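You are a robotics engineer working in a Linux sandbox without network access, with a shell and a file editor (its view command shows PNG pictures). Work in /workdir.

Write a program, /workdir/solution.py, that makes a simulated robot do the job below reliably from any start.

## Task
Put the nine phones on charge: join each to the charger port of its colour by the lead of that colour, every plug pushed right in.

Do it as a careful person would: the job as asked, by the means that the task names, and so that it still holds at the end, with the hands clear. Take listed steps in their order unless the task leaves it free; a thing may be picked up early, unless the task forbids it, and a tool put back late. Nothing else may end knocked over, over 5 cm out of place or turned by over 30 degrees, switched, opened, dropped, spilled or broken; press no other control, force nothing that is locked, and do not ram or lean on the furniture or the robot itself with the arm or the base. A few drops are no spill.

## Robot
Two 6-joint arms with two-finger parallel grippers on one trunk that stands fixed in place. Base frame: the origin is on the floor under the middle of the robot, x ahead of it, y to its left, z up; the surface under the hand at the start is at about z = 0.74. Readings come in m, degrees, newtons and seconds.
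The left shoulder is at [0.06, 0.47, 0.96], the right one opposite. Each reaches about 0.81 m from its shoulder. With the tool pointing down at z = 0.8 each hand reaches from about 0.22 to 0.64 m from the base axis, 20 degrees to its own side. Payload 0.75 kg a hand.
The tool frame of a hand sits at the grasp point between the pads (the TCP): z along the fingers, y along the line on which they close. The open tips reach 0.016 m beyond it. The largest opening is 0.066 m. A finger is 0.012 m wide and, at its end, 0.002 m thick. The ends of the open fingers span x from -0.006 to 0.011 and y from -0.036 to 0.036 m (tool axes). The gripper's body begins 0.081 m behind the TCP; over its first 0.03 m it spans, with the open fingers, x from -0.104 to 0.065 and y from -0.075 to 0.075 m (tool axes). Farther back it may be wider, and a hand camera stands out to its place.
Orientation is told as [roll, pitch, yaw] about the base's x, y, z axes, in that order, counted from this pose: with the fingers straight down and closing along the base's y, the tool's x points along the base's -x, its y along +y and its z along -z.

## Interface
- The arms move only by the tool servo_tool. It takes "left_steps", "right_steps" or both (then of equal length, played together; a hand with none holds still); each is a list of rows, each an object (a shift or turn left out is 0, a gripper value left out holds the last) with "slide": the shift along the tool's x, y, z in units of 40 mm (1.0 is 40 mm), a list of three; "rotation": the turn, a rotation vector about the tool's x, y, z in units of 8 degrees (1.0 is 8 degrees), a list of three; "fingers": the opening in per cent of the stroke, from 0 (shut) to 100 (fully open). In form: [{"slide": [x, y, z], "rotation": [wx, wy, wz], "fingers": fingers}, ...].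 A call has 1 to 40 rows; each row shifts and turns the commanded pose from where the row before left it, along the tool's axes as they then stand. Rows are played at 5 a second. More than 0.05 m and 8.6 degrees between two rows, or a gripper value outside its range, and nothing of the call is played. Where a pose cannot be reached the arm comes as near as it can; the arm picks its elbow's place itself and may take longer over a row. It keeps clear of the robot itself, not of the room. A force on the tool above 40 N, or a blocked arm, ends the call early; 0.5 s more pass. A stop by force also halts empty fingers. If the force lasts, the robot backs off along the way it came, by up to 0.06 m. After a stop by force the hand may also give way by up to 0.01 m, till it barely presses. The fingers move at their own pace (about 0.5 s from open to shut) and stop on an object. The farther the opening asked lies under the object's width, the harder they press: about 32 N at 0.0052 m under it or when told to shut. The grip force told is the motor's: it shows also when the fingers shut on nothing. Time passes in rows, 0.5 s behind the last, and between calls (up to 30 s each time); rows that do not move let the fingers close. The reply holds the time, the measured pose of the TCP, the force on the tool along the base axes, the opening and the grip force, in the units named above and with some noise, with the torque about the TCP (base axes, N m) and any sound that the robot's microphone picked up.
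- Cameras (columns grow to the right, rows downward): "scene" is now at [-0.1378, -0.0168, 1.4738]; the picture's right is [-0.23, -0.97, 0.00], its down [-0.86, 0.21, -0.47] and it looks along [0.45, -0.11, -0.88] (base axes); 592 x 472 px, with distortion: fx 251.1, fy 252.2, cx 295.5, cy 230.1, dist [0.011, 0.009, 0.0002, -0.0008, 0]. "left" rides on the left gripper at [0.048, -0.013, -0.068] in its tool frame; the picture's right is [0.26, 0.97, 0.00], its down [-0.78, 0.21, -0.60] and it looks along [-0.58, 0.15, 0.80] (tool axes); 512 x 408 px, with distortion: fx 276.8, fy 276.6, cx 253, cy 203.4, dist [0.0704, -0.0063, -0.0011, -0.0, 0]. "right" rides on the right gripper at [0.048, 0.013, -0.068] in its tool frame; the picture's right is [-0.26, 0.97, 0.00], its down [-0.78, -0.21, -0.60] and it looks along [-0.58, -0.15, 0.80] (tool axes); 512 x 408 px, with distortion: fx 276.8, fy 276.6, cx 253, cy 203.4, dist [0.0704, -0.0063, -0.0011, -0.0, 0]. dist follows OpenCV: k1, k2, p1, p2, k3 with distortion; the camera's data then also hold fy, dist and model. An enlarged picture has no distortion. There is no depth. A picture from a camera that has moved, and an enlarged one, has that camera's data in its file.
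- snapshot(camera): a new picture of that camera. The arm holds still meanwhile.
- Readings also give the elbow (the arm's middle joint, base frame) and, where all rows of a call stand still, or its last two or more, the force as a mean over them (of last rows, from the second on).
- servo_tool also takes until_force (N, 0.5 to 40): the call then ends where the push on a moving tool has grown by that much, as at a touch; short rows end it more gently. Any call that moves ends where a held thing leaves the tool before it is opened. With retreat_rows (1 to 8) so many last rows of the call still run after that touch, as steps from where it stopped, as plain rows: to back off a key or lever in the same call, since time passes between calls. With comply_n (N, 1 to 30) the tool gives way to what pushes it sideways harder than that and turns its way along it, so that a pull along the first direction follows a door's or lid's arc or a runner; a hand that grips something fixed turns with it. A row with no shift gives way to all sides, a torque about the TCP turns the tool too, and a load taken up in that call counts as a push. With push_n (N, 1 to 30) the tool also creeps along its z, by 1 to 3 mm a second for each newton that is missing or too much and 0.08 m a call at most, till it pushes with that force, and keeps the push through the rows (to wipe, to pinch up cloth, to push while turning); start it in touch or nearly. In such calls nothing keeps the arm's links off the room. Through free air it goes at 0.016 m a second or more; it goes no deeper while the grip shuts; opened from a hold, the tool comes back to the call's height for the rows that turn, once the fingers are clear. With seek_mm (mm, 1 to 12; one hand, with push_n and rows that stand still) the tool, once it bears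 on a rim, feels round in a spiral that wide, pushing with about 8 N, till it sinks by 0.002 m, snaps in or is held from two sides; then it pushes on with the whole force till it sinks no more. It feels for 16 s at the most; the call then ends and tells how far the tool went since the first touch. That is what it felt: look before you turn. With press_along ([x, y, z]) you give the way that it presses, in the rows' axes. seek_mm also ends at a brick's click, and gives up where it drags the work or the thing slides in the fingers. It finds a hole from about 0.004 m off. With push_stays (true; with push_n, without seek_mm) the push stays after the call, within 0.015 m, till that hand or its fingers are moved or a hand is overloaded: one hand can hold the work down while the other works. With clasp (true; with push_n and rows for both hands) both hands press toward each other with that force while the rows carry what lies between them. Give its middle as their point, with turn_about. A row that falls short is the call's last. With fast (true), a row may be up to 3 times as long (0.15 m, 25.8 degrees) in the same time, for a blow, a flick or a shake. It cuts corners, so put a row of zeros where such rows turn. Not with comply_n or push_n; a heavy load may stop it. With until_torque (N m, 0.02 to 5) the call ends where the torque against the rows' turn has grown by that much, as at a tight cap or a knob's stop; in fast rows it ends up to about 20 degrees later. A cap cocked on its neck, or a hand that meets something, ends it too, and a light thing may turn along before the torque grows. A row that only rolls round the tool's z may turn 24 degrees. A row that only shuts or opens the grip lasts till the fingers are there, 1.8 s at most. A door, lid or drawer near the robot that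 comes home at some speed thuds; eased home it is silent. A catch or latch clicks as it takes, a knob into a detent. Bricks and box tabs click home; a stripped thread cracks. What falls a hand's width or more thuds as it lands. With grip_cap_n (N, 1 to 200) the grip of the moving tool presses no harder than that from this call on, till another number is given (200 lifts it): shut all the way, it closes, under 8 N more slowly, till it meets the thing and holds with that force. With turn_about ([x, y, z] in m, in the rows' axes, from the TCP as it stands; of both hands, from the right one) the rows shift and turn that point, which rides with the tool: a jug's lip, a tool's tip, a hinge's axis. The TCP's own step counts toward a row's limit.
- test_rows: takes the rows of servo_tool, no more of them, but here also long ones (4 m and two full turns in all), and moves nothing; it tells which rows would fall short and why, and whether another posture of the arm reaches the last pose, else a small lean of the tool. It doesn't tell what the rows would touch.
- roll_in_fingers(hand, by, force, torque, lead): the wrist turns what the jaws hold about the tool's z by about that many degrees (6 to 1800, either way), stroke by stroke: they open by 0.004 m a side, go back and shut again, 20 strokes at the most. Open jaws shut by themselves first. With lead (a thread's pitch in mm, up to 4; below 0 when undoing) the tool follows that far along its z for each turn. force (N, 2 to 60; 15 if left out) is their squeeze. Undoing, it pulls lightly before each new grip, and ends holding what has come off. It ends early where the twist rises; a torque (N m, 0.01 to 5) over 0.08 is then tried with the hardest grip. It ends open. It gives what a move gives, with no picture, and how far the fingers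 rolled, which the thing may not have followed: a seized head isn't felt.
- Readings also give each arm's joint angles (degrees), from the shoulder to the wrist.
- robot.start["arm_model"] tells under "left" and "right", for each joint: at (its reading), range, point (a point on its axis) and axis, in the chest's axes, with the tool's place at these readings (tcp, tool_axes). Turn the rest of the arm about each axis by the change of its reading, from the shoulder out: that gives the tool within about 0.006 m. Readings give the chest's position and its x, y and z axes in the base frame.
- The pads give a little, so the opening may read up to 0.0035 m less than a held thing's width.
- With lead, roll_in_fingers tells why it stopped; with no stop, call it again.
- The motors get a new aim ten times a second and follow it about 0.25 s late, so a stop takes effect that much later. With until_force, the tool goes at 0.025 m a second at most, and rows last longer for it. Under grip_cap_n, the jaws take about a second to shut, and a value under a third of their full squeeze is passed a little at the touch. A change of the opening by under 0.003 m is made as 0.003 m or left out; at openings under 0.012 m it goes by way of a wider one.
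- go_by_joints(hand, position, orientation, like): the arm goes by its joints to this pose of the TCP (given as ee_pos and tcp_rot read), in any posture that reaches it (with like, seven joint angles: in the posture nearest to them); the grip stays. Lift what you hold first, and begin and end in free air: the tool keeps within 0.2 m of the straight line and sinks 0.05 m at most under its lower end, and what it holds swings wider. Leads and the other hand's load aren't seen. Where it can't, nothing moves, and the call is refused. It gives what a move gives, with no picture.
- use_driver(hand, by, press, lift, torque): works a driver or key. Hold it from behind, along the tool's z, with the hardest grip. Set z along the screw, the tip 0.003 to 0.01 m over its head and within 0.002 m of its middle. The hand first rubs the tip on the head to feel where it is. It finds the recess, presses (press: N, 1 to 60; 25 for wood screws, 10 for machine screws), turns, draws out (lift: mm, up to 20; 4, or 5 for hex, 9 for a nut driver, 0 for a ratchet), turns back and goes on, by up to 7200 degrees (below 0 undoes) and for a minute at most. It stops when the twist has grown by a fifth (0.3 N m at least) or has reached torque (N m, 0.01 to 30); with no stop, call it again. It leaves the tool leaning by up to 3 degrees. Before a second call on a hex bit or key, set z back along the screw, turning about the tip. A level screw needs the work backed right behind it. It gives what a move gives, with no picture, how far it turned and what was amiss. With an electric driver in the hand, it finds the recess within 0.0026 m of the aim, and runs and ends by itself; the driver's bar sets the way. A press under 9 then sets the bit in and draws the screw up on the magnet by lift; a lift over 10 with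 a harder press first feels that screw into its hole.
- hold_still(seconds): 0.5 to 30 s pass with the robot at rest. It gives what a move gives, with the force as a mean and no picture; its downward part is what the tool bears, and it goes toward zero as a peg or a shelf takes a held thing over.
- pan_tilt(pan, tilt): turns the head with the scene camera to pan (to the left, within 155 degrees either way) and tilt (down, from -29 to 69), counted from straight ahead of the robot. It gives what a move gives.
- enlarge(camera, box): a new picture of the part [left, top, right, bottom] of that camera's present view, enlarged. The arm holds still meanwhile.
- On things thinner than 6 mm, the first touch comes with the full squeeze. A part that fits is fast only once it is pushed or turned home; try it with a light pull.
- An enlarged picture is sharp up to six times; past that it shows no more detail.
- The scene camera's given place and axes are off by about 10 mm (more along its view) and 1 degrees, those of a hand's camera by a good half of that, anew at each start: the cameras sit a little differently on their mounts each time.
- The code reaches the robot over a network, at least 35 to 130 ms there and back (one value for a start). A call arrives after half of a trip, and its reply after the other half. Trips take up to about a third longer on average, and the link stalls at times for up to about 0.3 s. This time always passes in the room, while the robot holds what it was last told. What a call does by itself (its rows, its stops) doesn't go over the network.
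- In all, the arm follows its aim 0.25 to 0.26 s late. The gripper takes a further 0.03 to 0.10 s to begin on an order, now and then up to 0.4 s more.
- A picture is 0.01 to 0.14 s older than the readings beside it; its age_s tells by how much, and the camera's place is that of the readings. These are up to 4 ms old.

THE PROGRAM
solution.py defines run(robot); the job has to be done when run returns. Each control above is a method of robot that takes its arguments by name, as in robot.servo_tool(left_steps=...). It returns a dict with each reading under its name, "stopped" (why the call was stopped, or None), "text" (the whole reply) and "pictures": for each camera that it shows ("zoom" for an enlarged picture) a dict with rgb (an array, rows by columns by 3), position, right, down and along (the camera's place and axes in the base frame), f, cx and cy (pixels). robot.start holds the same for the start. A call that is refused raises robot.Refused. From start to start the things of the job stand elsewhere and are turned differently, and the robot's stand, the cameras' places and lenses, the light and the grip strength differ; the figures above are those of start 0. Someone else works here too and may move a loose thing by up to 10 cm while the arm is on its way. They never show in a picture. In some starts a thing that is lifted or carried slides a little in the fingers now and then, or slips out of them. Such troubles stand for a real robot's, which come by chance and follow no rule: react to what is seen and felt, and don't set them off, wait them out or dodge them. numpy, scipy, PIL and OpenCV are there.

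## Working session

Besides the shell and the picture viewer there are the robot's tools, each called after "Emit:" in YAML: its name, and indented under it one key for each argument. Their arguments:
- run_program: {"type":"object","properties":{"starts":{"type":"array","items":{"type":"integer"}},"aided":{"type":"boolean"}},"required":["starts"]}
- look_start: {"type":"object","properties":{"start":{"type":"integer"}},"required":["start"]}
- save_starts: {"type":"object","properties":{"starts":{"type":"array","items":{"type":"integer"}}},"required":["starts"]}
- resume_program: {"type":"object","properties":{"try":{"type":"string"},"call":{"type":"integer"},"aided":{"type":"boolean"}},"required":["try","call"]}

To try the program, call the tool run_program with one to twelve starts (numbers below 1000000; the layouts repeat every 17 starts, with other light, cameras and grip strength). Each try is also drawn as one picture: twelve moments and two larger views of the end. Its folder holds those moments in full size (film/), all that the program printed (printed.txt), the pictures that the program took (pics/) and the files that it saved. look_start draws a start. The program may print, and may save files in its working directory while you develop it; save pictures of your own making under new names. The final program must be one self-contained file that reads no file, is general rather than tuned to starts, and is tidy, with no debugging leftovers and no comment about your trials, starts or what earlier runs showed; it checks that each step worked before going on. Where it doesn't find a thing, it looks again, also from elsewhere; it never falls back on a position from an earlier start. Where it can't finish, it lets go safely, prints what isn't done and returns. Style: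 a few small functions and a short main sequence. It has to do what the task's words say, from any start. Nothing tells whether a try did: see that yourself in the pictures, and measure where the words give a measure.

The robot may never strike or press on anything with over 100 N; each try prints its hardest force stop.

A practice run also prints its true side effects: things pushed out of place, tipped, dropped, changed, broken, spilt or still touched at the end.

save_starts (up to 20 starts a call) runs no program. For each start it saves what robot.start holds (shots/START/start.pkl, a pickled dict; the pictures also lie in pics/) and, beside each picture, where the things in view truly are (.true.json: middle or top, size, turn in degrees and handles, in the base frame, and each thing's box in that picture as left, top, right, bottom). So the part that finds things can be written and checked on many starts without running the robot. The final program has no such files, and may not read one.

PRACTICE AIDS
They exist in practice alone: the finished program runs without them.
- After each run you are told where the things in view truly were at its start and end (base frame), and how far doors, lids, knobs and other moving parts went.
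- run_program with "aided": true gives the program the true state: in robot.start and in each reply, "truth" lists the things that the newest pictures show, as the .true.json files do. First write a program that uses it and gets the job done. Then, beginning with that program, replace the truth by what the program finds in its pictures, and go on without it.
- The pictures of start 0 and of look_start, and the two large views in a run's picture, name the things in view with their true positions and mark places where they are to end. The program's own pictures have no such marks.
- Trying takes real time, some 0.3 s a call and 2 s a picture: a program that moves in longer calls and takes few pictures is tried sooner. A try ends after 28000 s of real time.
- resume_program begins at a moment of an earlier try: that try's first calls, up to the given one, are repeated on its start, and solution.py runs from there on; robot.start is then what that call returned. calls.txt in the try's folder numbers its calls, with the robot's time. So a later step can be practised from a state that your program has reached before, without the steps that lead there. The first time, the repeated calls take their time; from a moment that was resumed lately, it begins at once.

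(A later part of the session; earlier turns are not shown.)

Emit:
run_program:
  starts: [0]

```text
start 0: the program ran to its end; ended at 20 s after 25 calls; force stops 0; side effects: none; picture: runs/016_start0/film.png
truly, at the start (base frame, m): red charging lead middle [0.26, 0.075, 0.742]; red large plug middle [0.326, 0.123, 0.744], turned -69.0 degrees; red small plug middle [0.34, 0.083, 0.743], turned -69.0 degrees; blue charging lead middle [0.573, -0.361, 0.742]; blue large plug middle [0.65, -0.334, 0.744], turned -86.0 degrees; blue small plug middle [0.651, -0.376, 0.743], turned -86.0 degrees; yellow charging lead middle [0.312, 0.298, 0.742]; yellow large plug middle [0.392, 0.316, 0.744], turned -92.0 degrees; yellow small plug middle [0.388, 0.274, 0.743], turned -92.0 degrees; green charging lead middle [0.425, -0.475, 0.742]; green large plug middle [0.497, -0.435, 0.744], turned -76.0 degrees; green small plug middle [0.505, -0.476, 0.743], turned -76.0 degrees; pink charging lead middle [0.272, -0.255, 0.742]; pink large plug middle [0.347, -0.224, 0.744], turned -82.0 degrees; pink small plug middle [0.351, -0.265, 0.743], turned -82.0 degrees; orange charging lead middle [0.614, 0.234, 0.742]
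truly, at the end (base frame, m): red charging lead middle [0.26, 0.075, 0.742]; red large plug middle [0.326, 0.123, 0.744], turned -69.0 degrees; red small plug middle [0.34, 0.083, 0.743], turned -69.0 degrees; blue charging lead middle [0.573, -0.361, 0.742]; blue large plug middle [0.65, -0.334, 0.744], turned -86.0 degrees; blue small plug middle [0.651, -0.376, 0.743], turned -86.0 degrees; yellow charging lead middle [0.312, 0.298, 0.742]; yellow large plug middle [0.392, 0.316, 0.744], turned -92.0 degrees; yellow small plug middle [0.388, 0.274, 0.743], turned -92.0 degrees; green charging lead middle [0.425, -0.475, 0.742]; green large plug middle [0.497, -0.435, 0.744], turned -76.0 degrees; green small plug middle [0.505, -0.476, 0.743], turned -76.0 degrees; pink charging lead middle [0.272, -0.255, 0.742]; pink large plug middle [0.347, -0.224, 0.744], turned -82.0 degrees; pink small plug middle [0.351, -0.265, 0.743], turned -82.0 degrees; orange charging lead middle [0.614, 0.234, 0.742]
^^^^^
  File "solution.py", line 167, in play
    self.read(self.robot.servo_tool(**{self.side + "_steps": self.rows(path[first:first + 40], fingers)}))
              ~~~~~~~~~~~~~~~~~~~~~^^^^^^^^^^^^^^^^^^^^^^^^^^^^^^^^^^^^^^^^^^^^^^^^^^^^^^^^^^^^^^^^^^^^^^
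  File "solution.py", line 749, in call
    r = getattr(s._r, name)(**kw); CALLS[0] += 1
    return self._answer()
           ~~~~~~~~~~~~^^
Refused: row 1 steps farther than a row can; nothing moved
```

```bash
cd /workdir; cat runs/016_start0/log.txt | cut -c1-220
```

```text
19 left fingers 0.89 [ 7.89 -0.8  -4.12  0.3  -0.13 -0.18]
22 left fingers 0.92 [-0.36  0.1   0.86  0.08 -0.1   0.05]
24    rough 0.64 [488. -66. 760.] [491. -69. 760.]
24 Traceback (most recent call last):
  File "solution.py", line 762, in run
    try: main(Spy(robot))
         ~~~~^^^^^^^^^^^^
  File "solution.py", line 811, in run
    L.calibrate(S.station); L.find_station(S.station)
                            ~~~~~~~~~~~~~~^^^^^^^^^^^
  File "solution.py", line 645, in find_station
    self.move(shifted(goal, 0.06 * Z), goal, fingers=100)
    ~~~~~~~~~^^^^^^^^^^^^^^^^^^^^^^^^^^^^^^^^^^^^^^^^^^^^
  File "solution.py", line 209, in move
    self.play([q + self.lead(0) for q in path[:-1]] + [path[-1] + self.lead(way)], fingers)
    ~~~~~~~~~^^^^^^^^^^^^^^^^^^^^^^^^^^^^^^^^^^^^^^^^^^^^^^^^^^^^^^^^^^^^^^^^^^^^^^^^^^^^^^
  File "solution.py", line 167, in play
    self.read(self.robot.servo_tool(**{self.side + "_steps": self.rows(path[first:first + 40], fingers)}))
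              ~~~~~~~~~~~~~~~~~~~~~^^^^^^^^^^^^^^^^^^^^^^^^^^^^^^^^^^^^^^^^^^^^^^^^^^^^^^^^^^^^^^^^^^^^^^
  File "solution.py", line 749, in call
    r = getattr(s._r, name)(**kw); CALLS[0] += 1
    return self._answer()
           ~~~~~~~~~~~~^^
Refused: row 1 steps farther than a row can; nothing moved

24 real 29 cpu 2
```

```bash
cd /workdir; ls; ls src dev runs; cat build.sh
```

```text
__pycache__
build.sh
dev
pics
runs
shots
solution.py
src
start0
tmp
dev:
a1.py
a2.py
a3.py
a4.py
base.py
dims.py
e1.py
e2.py
e3.py
e4.py
e5.py
e6.py
e7.py
e8.py
e9.py
kin.py
lib.py
ortho.py
sfm.py
sfm2.py
show.py
tools.py
track0.py

runs:
002_start0
003_start0
004_start0
005_start0
005_start1
005_start2
005_start3
005_start4
005_start5
005_start6
005_start7
005_start8
006_start10
006_start11
006_start12
006_start13
006_start14
006_start15
006_start16
006_start9
007_start0
007_start17
008_start0
009_start34
010_start34
011_start34
012_start0
012_start17
013_start17
014_start17
015_start17
016_start0

src:
a_geom.py
b_arm.py
c_model.py
d_vision.py
dbg.py
e_hand.py
f_scene.py
#!/bin/bash
# ./build.sh final | dev | path/to/experiment.py
cd /workdir
parts=$(ls src/[a-z]_*.py)
if [ "$1" = final ]; then cat $parts | grep -v '#DBG' > solution.py
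elif [ "$1" = dev ]; then (cat $parts src/dbg.py; echo 'run = _wrap(run)') > solution.py
else (cat $parts src/dbg.py $1; echo 'run = _wrap(run)') > solution.py; fi
(cat $parts; echo 'def say(*a): pass'; echo 'def note(*a, **k): pass') > dev/lib.py
python -m py_compile solution.py
```

```bash
cd /workdir; cat src/a_geom.py src/b_arm.py src/c_model.py
```

```text
"""Join nine phones to a charger, each by the lead of its colour."""
import cv2
import numpy as np
from scipy.ndimage import map_coordinates
from scipy.spatial.transform import Rotation

MM = 0.001
X, Y, Z = np.eye(3)
inv, norm, rad = np.linalg.inv, np.linalg.norm, np.radians


class Trouble(Exception):
    """A step did not work out."""


# ---------------------------------------------------------------- geometry

def frame(position=(0, 0, 0), turn=(0, 0, 0)):
    """A 4x4 pose from a position and a rotation vector."""
    pose = np.eye(4)
    pose[:3, :3] = cv2.Rodrigues(np.array(turn, float))[0]
    pose[:3, 3] = position
    return pose


def turn_of(pose):
    return Rotation.from_matrix(pose[:3, :3]).as_rotvec()


def frame_from_axes(position, axes):
    u, _, vt = np.linalg.svd(np.transpose(axes))
    pose = frame(position)
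    pose[:3, :3] = u @ vt
    return pose


def apply(pose, points):
    return np.asarray(points) @ pose[:3, :3].T + pose[:3, 3]


def shifted(pose, shift):
    return frame(shift) @ pose


def between(a, b, share):
    pose = a @ frame(turn=share * turn_of(inv(a) @ b))
    pose[:3, 3] = a[:3, 3] + share * (b - a)[:3, 3]
    return pose


def heading_of(pose):
    return np.arctan2(pose[1, 0], pose[0, 0])


FINGERS_DOWN = np.diag([-1.0, 1.0, -1.0, 1.0])


def hand_pose(position, lean, heading=0.0):
    """The tool with its fingers leaning forward by `lean` degrees from straight down."""
    return frame(position, heading * Z) @ frame(turn=-rad(lean) * Y) @ FINGERS_DOWN


def difference(a, b):
    """Shift and turn from pose a to pose b, along the axes of a."""
    step = inv(a) @ b
    return np.r_[step[:3, 3], cv2.Rodrigues(np.ascontiguousarray(step[:3, :3]))[0][:, 0]]


def level(pose):
    return frame(pose[:3, 3], heading_of(pose) * Z)


# ---------------------------------------------------------------- arms

JOINTS = [0, 1, 3, 4, 5, 6]
STIFFNESS = np.array([100.0, 200.0, 215.0, 67.0, 123.0, 60.0])   # N m per radian
STICKY = np.array([1, 1, 1, 0, 0, 0])                            # joints whose friction is worth leading
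SCATTER = rad([0.06, 0.12, 0.17, 0.3, 0.3, 0.3])                 # how well a joint repeats


class Chain:
    """Kinematics of one arm."""

    def __init__(self, start, side):
        model = start["arm_model"][side]
        chest = frame_from_axes(start["chest position"], start["chest axes"])
        self.zero = rad(model["at"])[JOINTS]
        self.limits = rad(model["range"])[JOINTS]
        self.points = apply(chest, model["point"])[JOINTS]
        axes = np.array(model["axis"])[JOINTS] @ chest[:3, :3].T
        self.axes = axes / norm(axes, axis=1)[:, None]
        self.tool = chest @ frame_from_axes(model["tcp"], model["tool_axes"])

    def forward(self, q):
        """The tool's pose and the Jacobian."""
        pose, axes, points = np.eye(4), [], []
        for axis, point, angle in zip(self.axes, self.points, q - self.zero):
            axes.append(pose[:3, :3] @ axis)
            points.append(apply(pose, point))
            joint = frame(turn=axis * angle)
            joint[:3, 3] = point - joint[:3, :3] @ point
            pose = pose @ joint
        pose = pose @ self.tool
        return pose, np.r_[np.cross(axes, pose[:3, 3] - points).T, np.transpose(axes)]

    def inverse(self, goal, q):
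        """The joint angles near q that reach the goal, or None."""
        for _ in range(40):
            pose, jacobian = self.forward(q)
            error = np.r_[(goal - pose)[:3, 3], cv2.Rodrigues(goal[:3, :3] @ pose[:3, :3].T)[0][:, 0]]
            step = np.linalg.solve(jacobian.T @ jacobian + 1e-6 * np.eye(6), jacobian.T @ error)
            q = q + step * min(1, 0.3 / (np.abs(step).max() + 1e-12))
            if np.abs(error).max() < 1e-4:
                return q
        return None

    def margin(self, q):
        """Degrees to the nearest joint limit or stretched elbow."""
        if q is None:
            return -90.0
        room = np.r_[q - self.limits[:, 0], self.limits[:, 1] - q, q[2] - rad(18)]
        return np.degrees(room.min())


class Arm:
    """One arm, with the command that it trails and the play that its joints have."""

    def __init__(self, robot, side):
        self.robot, self.side, self.sign = robot, side, 1 if side == "left" else -1
        self.chain = Chain(robot.start, side)
        self.friction = rad([[0, 0.27], [-1.0, 0.72], [-0.45, 0.42], [0, 0], [0, 0], [0, 0]])
        self.doubt = np.array([np.diag(rad([0.3, 0.12]) ** 2)] * 6)
        self.read(robot.start)
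        self.aim = self.goal = self.q

    def read(self, reply):
        self.reply = reply
        turn = Rotation.from_euler("xyz", reply[self.side + "_tcp_rot"], degrees=True).as_rotvec()
        self.pose = frame(reply[self.side + "_ee_pos"], turn) @ FINGERS_DOWN
        q = rad(reply[self.side + "_joint angles"])[JOINTS]
        finer = self.chain.inverse(self.pose, q)
        self.q = q if finer is None or np.abs(finer - q).max() > rad(2) else finer
        self.width = reply[self.side + "_width"]

    def anchor(self, q):
        """Give the arm an absolute command, so that it is known again."""
        pose = self.chain.forward(q)[0]
        angles = Rotation.from_matrix((pose @ FINGERS_DOWN)[:3, :3]).as_euler("xyz", degrees=True)
        self.read(self.robot.go_by_joints(hand=self.side, position=pose[:3, 3].tolist(), orientation=angles.tolist(),
                                          like=np.insert(np.degrees(q), 2, 0).tolist()))
        self.aim = self.goal = q

    def rows(self, path, fingers=None):
        rows, last = [], self.chain.forward(self.aim)[0]
        for q in path:
            pose = self.chain.forward(q)[0]
            step, last, self.aim = inv(last) @ pose, pose, q
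            rows.append({"slide": (step[:3, 3] / 0.04).tolist(), "rotation": (turn_of(step) / rad(8)).tolist()})
            if fingers is not None:
                rows[-1]["fingers"] = fingers
        return rows

    def play(self, path, fingers=None):
        """Send the arm through these joint angles, one per row."""
        for first in range(0, len(path), 40):
            before = self.q #DBG
            self.read(self.robot.servo_tool(**{self.side + "_steps": self.rows(path[first:first + 40], fingers)}))
            note('play', side=self.side, path=np.array(path), q0=before, q=self.q, t=self.reply['time']) #DBG
            if self.reply["stopped"]:
                self.anchor(self.q)
                raise Trouble("the %s arm was stopped" % self.side)

    def reach(self, goal, near):
        q = self.chain.inverse(goal, near)
        if self.chain.margin(q) < 0.3:
            raise Trouble("a pose is out of the %s arm's reach" % self.side)
        return q

    def line(self, goals, step):
        """Joint angles along straight lines through the goals."""
        path, q = [], self.goal
        for goal in goals:
            begin = self.chain.forward(q)[0]
            count = int(max(norm((goal - begin)[:3, 3]) / step, norm(turn_of(inv(begin) @ goal)) / rad(6.5))) + 1
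            for k in range(count):
                q = self.reach(between(begin, goal, (k + 1) / count), q)
                path.append(q)
        return path

    def lead(self, way):
        """How far the command has to lie from joints that are to move this way."""
        return self.friction[:, 0] + way * self.friction[:, 1]

    def learn(self, command, way, travel):
        """A Kalman step on each joint's sag and friction."""
        self.doubt[:, 0, 0] += (0.01 * travel + rad(0.02)) ** 2
        seen = np.c_[np.ones(6), way]
        reach = np.einsum("jab,jb->ja", self.doubt, seen)
        gain = reach / ((seen * reach).sum(1) + SCATTER ** 2)[:, None]
        gain[(way == 0) & (STICKY == 1)] = 0
        self.friction += gain * (command - self.q - self.lead(way))[:, None]
        self.doubt -= gain[:, :, None] * reach[:, None, :]

    def move(self, *goals, step=0.04, fingers=None):
        """Go along straight lines through free air."""
        begin, path = self.q, self.line(goals, step)
        last = path[-1] - (path[-2] if len(path) > 1 else begin)
        way = np.sign(last) * (np.abs(last) > rad(0.3)) * STICKY
        self.play([q + self.lead(0) for q in path[:-1]] + [path[-1] + self.lead(way)], fingers)
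        self.learn(self.aim, way, np.full(6, np.abs(self.q - begin).max()))
        self.goal = path[-1]

    def nudge(self, goal, force=(0, 0, 0), rows=1, free=True):
        """A short, exact move; with a force, the command lies as far beyond as that force bends the joints."""
        begin, target = self.q, self.reach(goal, self.q)
        way = np.sign(target - begin) * (np.abs(target - begin) > rad(0.015)) * STICKY
        command = target + self.lead(way) + self.chain.forward(target)[1][:3].T @ force / STIFFNESS
        rows = max(rows, int(np.abs(command - self.aim).max() / rad(2)) + 1)
        self.play(list(np.linspace(self.aim, command, rows + 1)[1:]))
        if free:
            self.learn(command, way, 0)
        self.goal = target

    def settle(self, goal, tolerance, tries=4):
        for _ in range(tries):
            if norm((goal - self.pose)[:3, 3]) > tolerance:
                self.nudge(goal)

    def fingers(self, opening):
        """Set the opening, in metres."""
        self.play([self.aim] * 3, fingers=opening / 0.066 * 100)
        self.read(self.robot.hold_still(seconds=0.5))

# ---------------------------------------------------------------- the things

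TABLE = 0.74
NAMES = ["red", "blue", "yellow", "green", "pink", "orange", "teal", "white", "purple"]
WHITE = NAMES.index("white")
# Colours in units of the grey mat: the nine leads, then the wood.
TINTS = np.array([[1.66, 0.4, 0.33], [0.55, 0.9, 1.6], [2.04, 1.71, 0.3], [0.67, 1.3, 0.67], [2.1, 1.35, 1.55],
                  [2.0, 1.02, 0.3], [0.37, 1.12, 1.11], [2.2, 2.2, 2.15], [1.08, 0.7, 1.39], [1.35, 1.08, 0.81]])
PITCH = 0.043
PORT_HEIGHT = 0.02
SHELVES = np.array([[0.041, 0, 0.034], [0.0815, 0, 0.0715]])   # from a charger port to the phone above it
# Outline of a fingertip in the tool frame, with y counted outward from the opening.
FINGER = np.array([[-17, 3.1, -14], [-6, 0, 16], [3.8, 0, 16.3], [3.8, 1.55, 16.3], [6.5, 9, 1]]) * MM


def rounded(x, width, height, radius):
    angles = np.linspace(0, np.pi / 2, 4)
    return [[x, sy * (width / 2 - radius * (1 - np.cos(a))), sz * (height / 2 - radius * (1 - np.sin(a)))]
            for sy in (1, -1) for sz in (1, -1) for a in angles]


class Kind:
    """A kind of plug and its port. A plug's frame lies at the foot of its nose, x along the nose."""

    def __init__(self, name, body, nose, port):
        self.name = name
        self.length, self.width, self.height = np.array(body) * MM
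        self.nose, nose_width, nose_height = np.array(nose) * MM
        self.port = np.array(port) * MM   # half width and half height inside the rim
        section = self.width, self.height, 0.22 * self.height
        self.body = np.array(rounded(0, *section) + rounded(-self.length, *section))
        self.sleeve = np.array(rounded(-self.length, 5.9 * MM, 5.9 * MM, 2.95 * MM)
                               + rounded(-self.length - 8 * MM, 4.5 * MM, 4.5 * MM, 2.25 * MM))
        self.metal = np.array(rounded(0, nose_width, nose_height, 0) + rounded(self.nose, nose_width, nose_height, 0))
        self.middle = -self.length / 2 * X


LARGE = Kind("large", (22, 16, 8), (9, 12, 4.5), (6.6, 2.82))
SMALL = Kind("small", (19, 12, 6.5), (7, 8.3, 2.5), (4.73, 1.8))


def port_place(colour, kind):
    """A port's frame in the station's, whose origin is the charger's middle port; x leads into the port."""
    return frame((4 - colour) * PITCH * Y + (SHELVES[colour % 2] if kind is SMALL else 0))
```

```bash
cd /workdir; cat src/d_vision.py
```

```text
# ---------------------------------------------------------------- pictures

class Picture:
    def __init__(self, shot, pose, grey):
        self.rgb = shot["rgb"].astype(np.float32) / np.float32(grey)
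        self.pose, self.eye, self.into_camera = pose, pose[:3, 3], inv(pose)
        self.focal, self.centre = shot["f"], np.array([shot["cx"], shot["cy"]])
        self.size = np.array(self.rgb.shape[1::-1])
        self.call = shot.get('call') #DBG

    def project(self, points):
        local = apply(self.into_camera, points)
        return local[..., :2] / np.maximum(local[..., 2:], 1e-3) * self.focal + self.centre

    def border(self, pixels):
        """How far inside the picture the pixels lie."""
        return np.minimum(pixels, self.size - 1 - pixels).min(-1)

    def pixels_per_mm(self, point):
        return self.focal * MM / norm(point - self.eye)


def camera_pose(shot):
    return frame_from_axes(shot["position"], [shot["right"], shot["down"], shot["along"]])


class Camera:
    def __init__(self, robot, name, shot):
        self.robot, self.name = robot, name
        self.raw = Picture(shot, np.eye(4), 1)
        self.grey, self.fix = np.full(3, 100.0), np.eye(4)

    def enlarge(self, pose, points):
        """An enlarged picture that takes in these points, the camera being at about this pose."""
        pixels = self.raw.project(apply(inv(pose), points))
        size = self.raw.size
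        low, high = np.clip(pixels.min(0), 0, size), np.clip(pixels.max(0), 0, size)
        half = size / 2 * np.clip(((high - low) / size).max(), 1 / 6, 1)
        middle = np.clip((low + high) / 2, half, size - half)
        box = np.r_[middle - half, middle + half].round().astype(int).tolist()
        shot = self.robot.enlarge(camera=self.name, box=box)["pictures"]["zoom"]
        return Picture(shot, camera_pose(shot) @ self.fix, self.grey)

    def balance(self, picture, points):
        """Take the colour of the mat at these points for grey."""
        pixels = picture.project(points)
        u, v = pixels[picture.border(pixels) > 0].astype(int).T
        self.grey = self.grey * np.median(picture.rgb[v, u], axis=0)


def grid(xs, ys, z):
    return np.stack(np.broadcast_arrays(xs[:, None], ys[None, :], z), -1)


def box_around(point, half):
    return point + np.array([[x, y, z] for x in (-1, 1) for y in (-1, 1) for z in (-1, 1)]) * half


def resample(image, pixels):
    pixels = pixels.astype(np.float32)
    return cv2.remap(image, pixels[..., 0], pixels[..., 1], cv2.INTER_LINEAR)


class TopView:
    """Pictures laid on a level plane at one pixel a millimetre, each pixel named by its colour."""

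    def __init__(self, pictures, low, high, z):
        self.points = grid(np.arange(low[0], high[0], MM), np.arange(low[1], high[1], MM), z)
        self.eye = pictures[0].eye
        self.rgb = np.zeros(self.points.shape, np.float32)
        depth = np.zeros(self.points.shape[:2])
        for picture in pictures:
            pixels = picture.project(self.points)
            smooth = cv2.GaussianBlur(picture.rgb, (0, 0), 0.4 * max(1, picture.pixels_per_mm(self.points.mean((0, 1)))))
            better = picture.border(pixels) > depth
            self.rgb[better], depth[better] = resample(smooth, pixels)[better], picture.border(pixels)[better]
        self.seen = depth > 0
        light = norm(self.rgb, axis=2) / np.sqrt(3) + 1e-6
        likeness = self.rgb @ (TINTS / norm(TINTS, axis=1)[:, None]).T / (light[..., None] * np.sqrt(3))
        self.labels = np.where((likeness.max(2) > np.cos(rad(10))) & (light > 0.2), likeness.argmax(2), -1)
        around = cv2.medianBlur(np.clip(light * 80, 0, 255).astype(np.uint8), 51) / 80
        self.labels[(self.labels == WHITE) & (light < np.maximum(1.45 * around, 0.85))] = -1

    def index(self, points):
        return (np.asarray(points) - self.points[0, 0])[..., :2] / MM


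# ---------------------------------------------------------------- fitting outlines

def hull_samples(picture, pose, corners, spacing):
    """Points along the outline of a convex body, with their outward normals in the picture."""
    pixels = picture.project(apply(pose, corners))
    ring = cv2.convexHull(pixels.astype(np.float32), returnPoints=False)[:, 0]
    return line_samples(picture, pose, corners[np.r_[ring, ring[0]]], pixels.mean(0), spacing)


def line_samples(picture, pose, corners, inside, spacing):
    pixels = picture.project(apply(pose, corners))
    edges = np.diff(pixels, axis=0)
    lengths = norm(edges, axis=1) + 1e-9
    normals = edges[:, ::-1] * [1, -1] / lengths[:, None]
    normals *= np.sign(((pixels[:-1] - inside) * normals).sum(1))[:, None]
    ends = np.cumsum(lengths)
    stations = np.arange(spacing / 2, ends[-1], spacing)
    edge = np.searchsorted(ends, stations)
    back = ((ends[edge] - stations) / lengths[edge])[:, None]
    return corners[edge] * back + corners[edge + 1] * (1 - back), normals[edge]


def uncovered(picture, points, covers, clearance):
    """Which points are in the picture and not behind one of the convex covers."""
    pixels = picture.project(points)
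    free = picture.border(pixels) > 3
    for cover in covers:
        hull = cv2.convexHull(picture.project(cover).astype(np.float32))
        free &= np.array([cv2.pointPolygonTest(hull, (u, v), True) < -clearance for u, v in pixels.tolist()], bool)
    return free


def find_edges(image, pixels, normals, reach):
    """Along each normal, where the image falls most steeply, and how steeply."""
    steps = np.linspace(-reach, reach, 21)
    lines = pixels[:, None] + steps[:, None] * normals[:, None]
    sideways = normals[:, None, ::-1] * [1.5, -1.5]
    smooth = cv2.GaussianBlur(image, (0, 0), max(0.8, reach / 10))
    values = sum(map_coordinates(smooth, (lines + k * sideways).T[::-1], order=1, mode="nearest").T for k in (-1, 0, 1))
    fall = np.maximum(-np.gradient(values / 3, axis=1), 0)
    peak = (fall * np.exp(-(steps / reach) ** 2)).argmax(1)
    top = fall[np.arange(len(fall)), peak]
    weight = np.maximum(fall - top[:, None] / 2, 1e-9) * (np.abs(np.arange(21) - peak[:, None]) <= 4)
    return weight @ steps / weight.sum(1), top


def fit_outline(picture, image, outline, pose, expected, spread, reaches):
    """Move a pose till its outline lies on the image's edges; returns it with the share of the outline that does.

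    `spread` tells how far, along its own axes, the pose may lie from the expected one; `reaches` are in mm."""
    share = 0.0
    for reach in reaches:
        points, normals = outline(pose)
        if len(points) < 8:
            return pose, 0.0
        scale = picture.pixels_per_mm(apply(pose, points.mean(0)))
        reach = max(reach * scale, 3)
        pixels = picture.project(apply(pose, points))
        offsets, strength = find_edges(image, pixels, normals, reach)
        trust = np.minimum(1, strength / (np.percentile(strength, 70) / 2 + 1e-9)) ** 2
        jacobian = np.array([((picture.project(apply(pose @ frame(e[:3], e[3:]), points)) - pixels) * normals).sum(1)
                             for e in 1e-5 * np.eye(6)]).T / 1e-5
        drift, step, noise = difference(expected, pose), np.zeros(6), max(0.7, reach / 8)
        for tolerance in (6, 3, 1.5, 1, 1):
            weight = trust / (1 + ((jacobian @ step - offsets) / (tolerance * noise)) ** 2) ** 2 / (3 * noise) ** 2
            step = np.linalg.solve(jacobian.T @ (jacobian * weight[:, None]) + np.diag(1 / spread ** 2),
                                   jacobian.T @ (weight * offsets) - drift / spread ** 2)
        pose = pose @ frame(step[:3], step[3:])
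        share = np.mean((np.abs(jacobian @ step - offsets) < max(0.7, 0.07 * scale)) & (trust > 0.1))
    note('fit', pic=picture.call, px=picture.project(apply(pose, points)), found=pixels + offsets[:, None] * normals, share=share) #DBG
    return pose, share


def spread_of(millimetres, degrees):
    return np.r_[np.broadcast_to(millimetres, 3) * MM, rad(np.broadcast_to(degrees, 3))]


# ---------------------------------------------------------------- fingers

def finger_corners(width, side):
    return (FINGER + width / 2 * Y) * [1, side, 1]


def finger_cover(tool, width, side):
    """A convex body that hides what a finger hides."""
    upper = np.array([[-25, 5, -40], [-15, 35, -40], [13, 26, -30], [22, 8, -30]]) * MM
    return apply(tool, np.r_[finger_corners(width, side), (upper + width / 2 * Y) * [1, side, 1]])


def fit_fingers(picture, tool, width):
    """The pose of the tool as this picture shows it."""
    def outline(pose):
        parts = []
        for side in (1, -1):
            corners = finger_corners(width, side)
            inside = picture.project(apply(pose, corners)).mean(0)
            parts.append(line_samples(picture, pose, corners, inside, 5))
        points, normals = map(np.vstack, zip(*parts))
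        keep = uncovered(picture, apply(pose, points), [], 0)
        return points[keep], normals[keep]

    image = -np.log(picture.rgb.max(2) + 0.2)
    sight = (tool[:3, 3] - picture.eye) / norm(tool[:3, 3] - picture.eye)
    return max((fit_outline(picture, image, outline, shifted(tool, far * MM * sight), tool, spread_of(10, 0.4),
                            (7, 5, 3, 2, 1, 0.5)) for far in (-12, 0, 12)), key=lambda fit: fit[1])


# ---------------------------------------------------------------- plugs

def plug_template(kind, heading, sight):
    """What a plug that lies this way covers in a top view."""
    mask = np.zeros((64, 64), np.uint8)
    cable = kind.sleeve * [1, 0.7, 0.7] - 5 * MM * X
    for part in (kind.body, kind.sleeve, cable):
        points = apply(frame(turn=heading * Z), part - kind.middle)
        flat = points[:, :2] - points[:, 2:] * sight[:2] / sight[2]
        hull = cv2.convexHull(np.round((flat[:, ::-1] / MM + 32) * 8).astype(np.int32))
        cv2.fillConvexPoly(mask, hull, 1, cv2.LINE_8, 3)
    return cv2.erode(mask, np.ones((2, 2), np.uint8)).astype(np.float32)


def find_plugs(view, colour, allowed=True):
    """Each blob of that colour, as {kind: (score, pose)}."""
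    mask = ((view.labels == colour) & allowed).astype(np.uint8)
    cores = cv2.morphologyEx(mask, cv2.MORPH_OPEN, cv2.getStructuringElement(cv2.MORPH_ELLIPSE, (7, 7)))
    _, _, stats, centres = cv2.connectedComponentsWithStats(cores)
    padded, blobs = np.pad(mask, 40).astype(np.float32), []
    for area, (column, row) in zip(stats[1:, 4], centres[1:].round().astype(int)):
        if not 60 < area < 1100:
            continue
        patch, sight, blob = padded[row:row + 80, column:column + 80], view.points[row, column] - view.eye, {}
        for kind in (LARGE, SMALL):
            blob[kind] = 0, None
            for heading in rad(np.arange(-180, 180, 6)):
                template = plug_template(kind, heading, sight)
                hits = cv2.matchTemplate(patch, template, cv2.TM_CCORR)
                near = cv2.matchTemplate(patch, cv2.dilate(template, np.ones((7, 7), np.uint8)), cv2.TM_CCORR)
                _, score, _, (dc, dr) = cv2.minMaxLoc(hits / (template.sum() + near - hits))
                if score > blob[kind][0]:
                    middle = view.points[row, column] + np.array([dr - 8, dc - 8, 0]) * MM
                    blob[kind] = score, frame(middle, heading * Z) @ frame(-kind.middle)
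        blobs.append(blob)
    return blobs


def fit_plug(picture, colour, kind, pose, expected, spread, covers, reaches=(3, 2, 1.2, 0.7, 0.4, 0.3)):
    def outline(pose):
        scale = picture.pixels_per_mm(pose[:3, 3])
        parts = []
        for part, other in ((kind.body, kind.sleeve), (kind.sleeve, kind.body)):
            points, normals = hull_samples(picture, pose, part, 0.6 * scale)
            keep = uncovered(picture, apply(pose, points), covers + [apply(pose, other)], 0.4 * scale)
            keep &= points[:, 0] > -kind.length - 7.5 * MM
            parts.append((points[keep], normals[keep]))
        return tuple(map(np.vstack, zip(*parts)))

    tint = TINTS[colour] - (0 if colour == WHITE else TINTS[colour].mean())
    image = np.sqrt(np.maximum(picture.rgb @ np.float32(tint / (tint @ tint)), 0) + 0.05)
    return fit_outline(picture, image, outline, pose, expected, spread, reaches)


# ---------------------------------------------------------------- ports

def find_station(view):
    """The row of nine coloured plates in a top view at the ports' height, and how much of it shows."""
    plates = [cv2.blur((view.labels == colour).astype(np.float32), (30, 18)) for colour in range(9)]
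    best = 0, None
    for heading in rad(np.arange(-12, 13, 2)):
        steps = np.outer(4 - np.arange(9), [-np.sin(heading), np.cos(heading)]) * PITCH / MM
        score = sum(np.roll(plate, -step.round().astype(int), (0, 1)) for plate, step in zip(plates, steps)) / 9
        if score.max() > best[0]:
            best = score.max(), frame(view.points[np.unravel_index(score.argmax(), score.shape)], heading * Z)
    return best


def find_rim(picture, port, kind, reach):
    """The point of the port's plane, within reach, that a light rim encloses; None if there is none."""
    cell = 0.2 * MM
    margin = int(9 * MM / cell)
    steps = np.arange(-margin - int(reach / cell), margin + int(reach / cell) + 1) * cell
    points = apply(port, steps[None, :, None] * Y + steps[:, None, None] * Z)
    patch = resample(picture.rgb.min(2), picture.project(points))
    across, up = ((kind.port + 0.35 * MM) / cell).round().astype(int)
    bars, posts = cv2.blur(patch, (2 * across - 3, 3)), cv2.blur(patch, (3, 2 * up - 3))
    rim = np.min([np.roll(bars, up, 0), np.roll(bars, -up, 0), np.roll(posts, across, 1), np.roll(posts, -across, 1)], 0)
    score = (rim - cv2.blur(patch, (2 * across - 7, 2 * up - 7)))[margin:-margin, margin:-margin]
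    row, column = np.unravel_index(score.argmax(), score.shape)
    return points[row + margin, column + margin] if score.max() > 0.15 else None


def fit_ports(picture, pose, ports, expected, spread, covers, reaches=(0.7, 0.5, 0.4)):
    """Fit the inner edges of the rims of ports, each given as (place in the pose's frame, kind)."""
    def outline(pose):
        parts = []
        for place, kind in ports:
            corners = apply(place, np.array(rounded(0, *2 * kind.port, 0)))
            scale = picture.pixels_per_mm(apply(pose, place[:3, 3]))
            points, normals = hull_samples(picture, pose, corners, max(3, 0.5 * scale))
            keep = uncovered(picture, apply(pose, points), covers, 0.7 * scale)
            parts.append((points[keep], normals[keep]))
        return tuple(map(np.vstack, zip(*parts)))

    return fit_outline(picture, -picture.rgb.min(2), outline, pose, expected, spread, reaches)


def fit_station(picture, station, reach, covers):
    """The station's pose from the rims that the picture shows, or None."""
    ports, seen = [], []
    for colour in range(9):
        for kind in (LARGE, SMALL):
            place = port_place(colour, kind)
            middle = (station @ place)[:3, 3]
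            if uncovered(picture, middle[None], covers, 5)[0] and picture.pixels_per_mm(middle) > 1.3:
                point = find_rim(picture, station @ place, kind, reach)
                if point is not None:
                    ports.append((place, kind))
                    seen.append(picture.project(point))
    if len(ports) < 3:
        return None
    middles, pose, spread = np.array([place[:3, 3] for place, _ in ports]), station, spread_of(20, 3)
    scale = picture.pixels_per_mm(apply(station, middles.mean(0)))
    for tolerance in (20, 8, 4, 2, 1, 1):
        pixels = picture.project(apply(pose, middles))
        jacobian = np.array([(picture.project(apply(pose @ frame(e[:3], e[3:]), middles)) - pixels).ravel()
                             for e in 1e-5 * np.eye(6)]).T / 1e-5 / scale
        miss = (seen - pixels) / scale
        weight = np.repeat(4 / (1 + (norm(miss, axis=1) / tolerance) ** 2) ** 2, 2)
        step = np.linalg.solve(jacobian.T @ (jacobian * weight[:, None]) + np.diag(1 / spread ** 2),
                               jacobian.T @ (weight * miss.ravel()) - difference(station, pose) / spread ** 2)
        pose = pose @ frame(step[:3], step[3:])
    ports = [port for port, off in zip(ports, norm(miss, axis=1)) if off < 1.5]
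    if len(ports) < 3:
        return None
    pose, share = fit_ports(picture, pose, ports, station, spread, covers)
    say('   station', len(seen), len(ports), round(share, 2), pose[:3, 3] * 1000, np.degrees(turn_of(pose))) #DBG
    return pose if share > 0.3 else None
```

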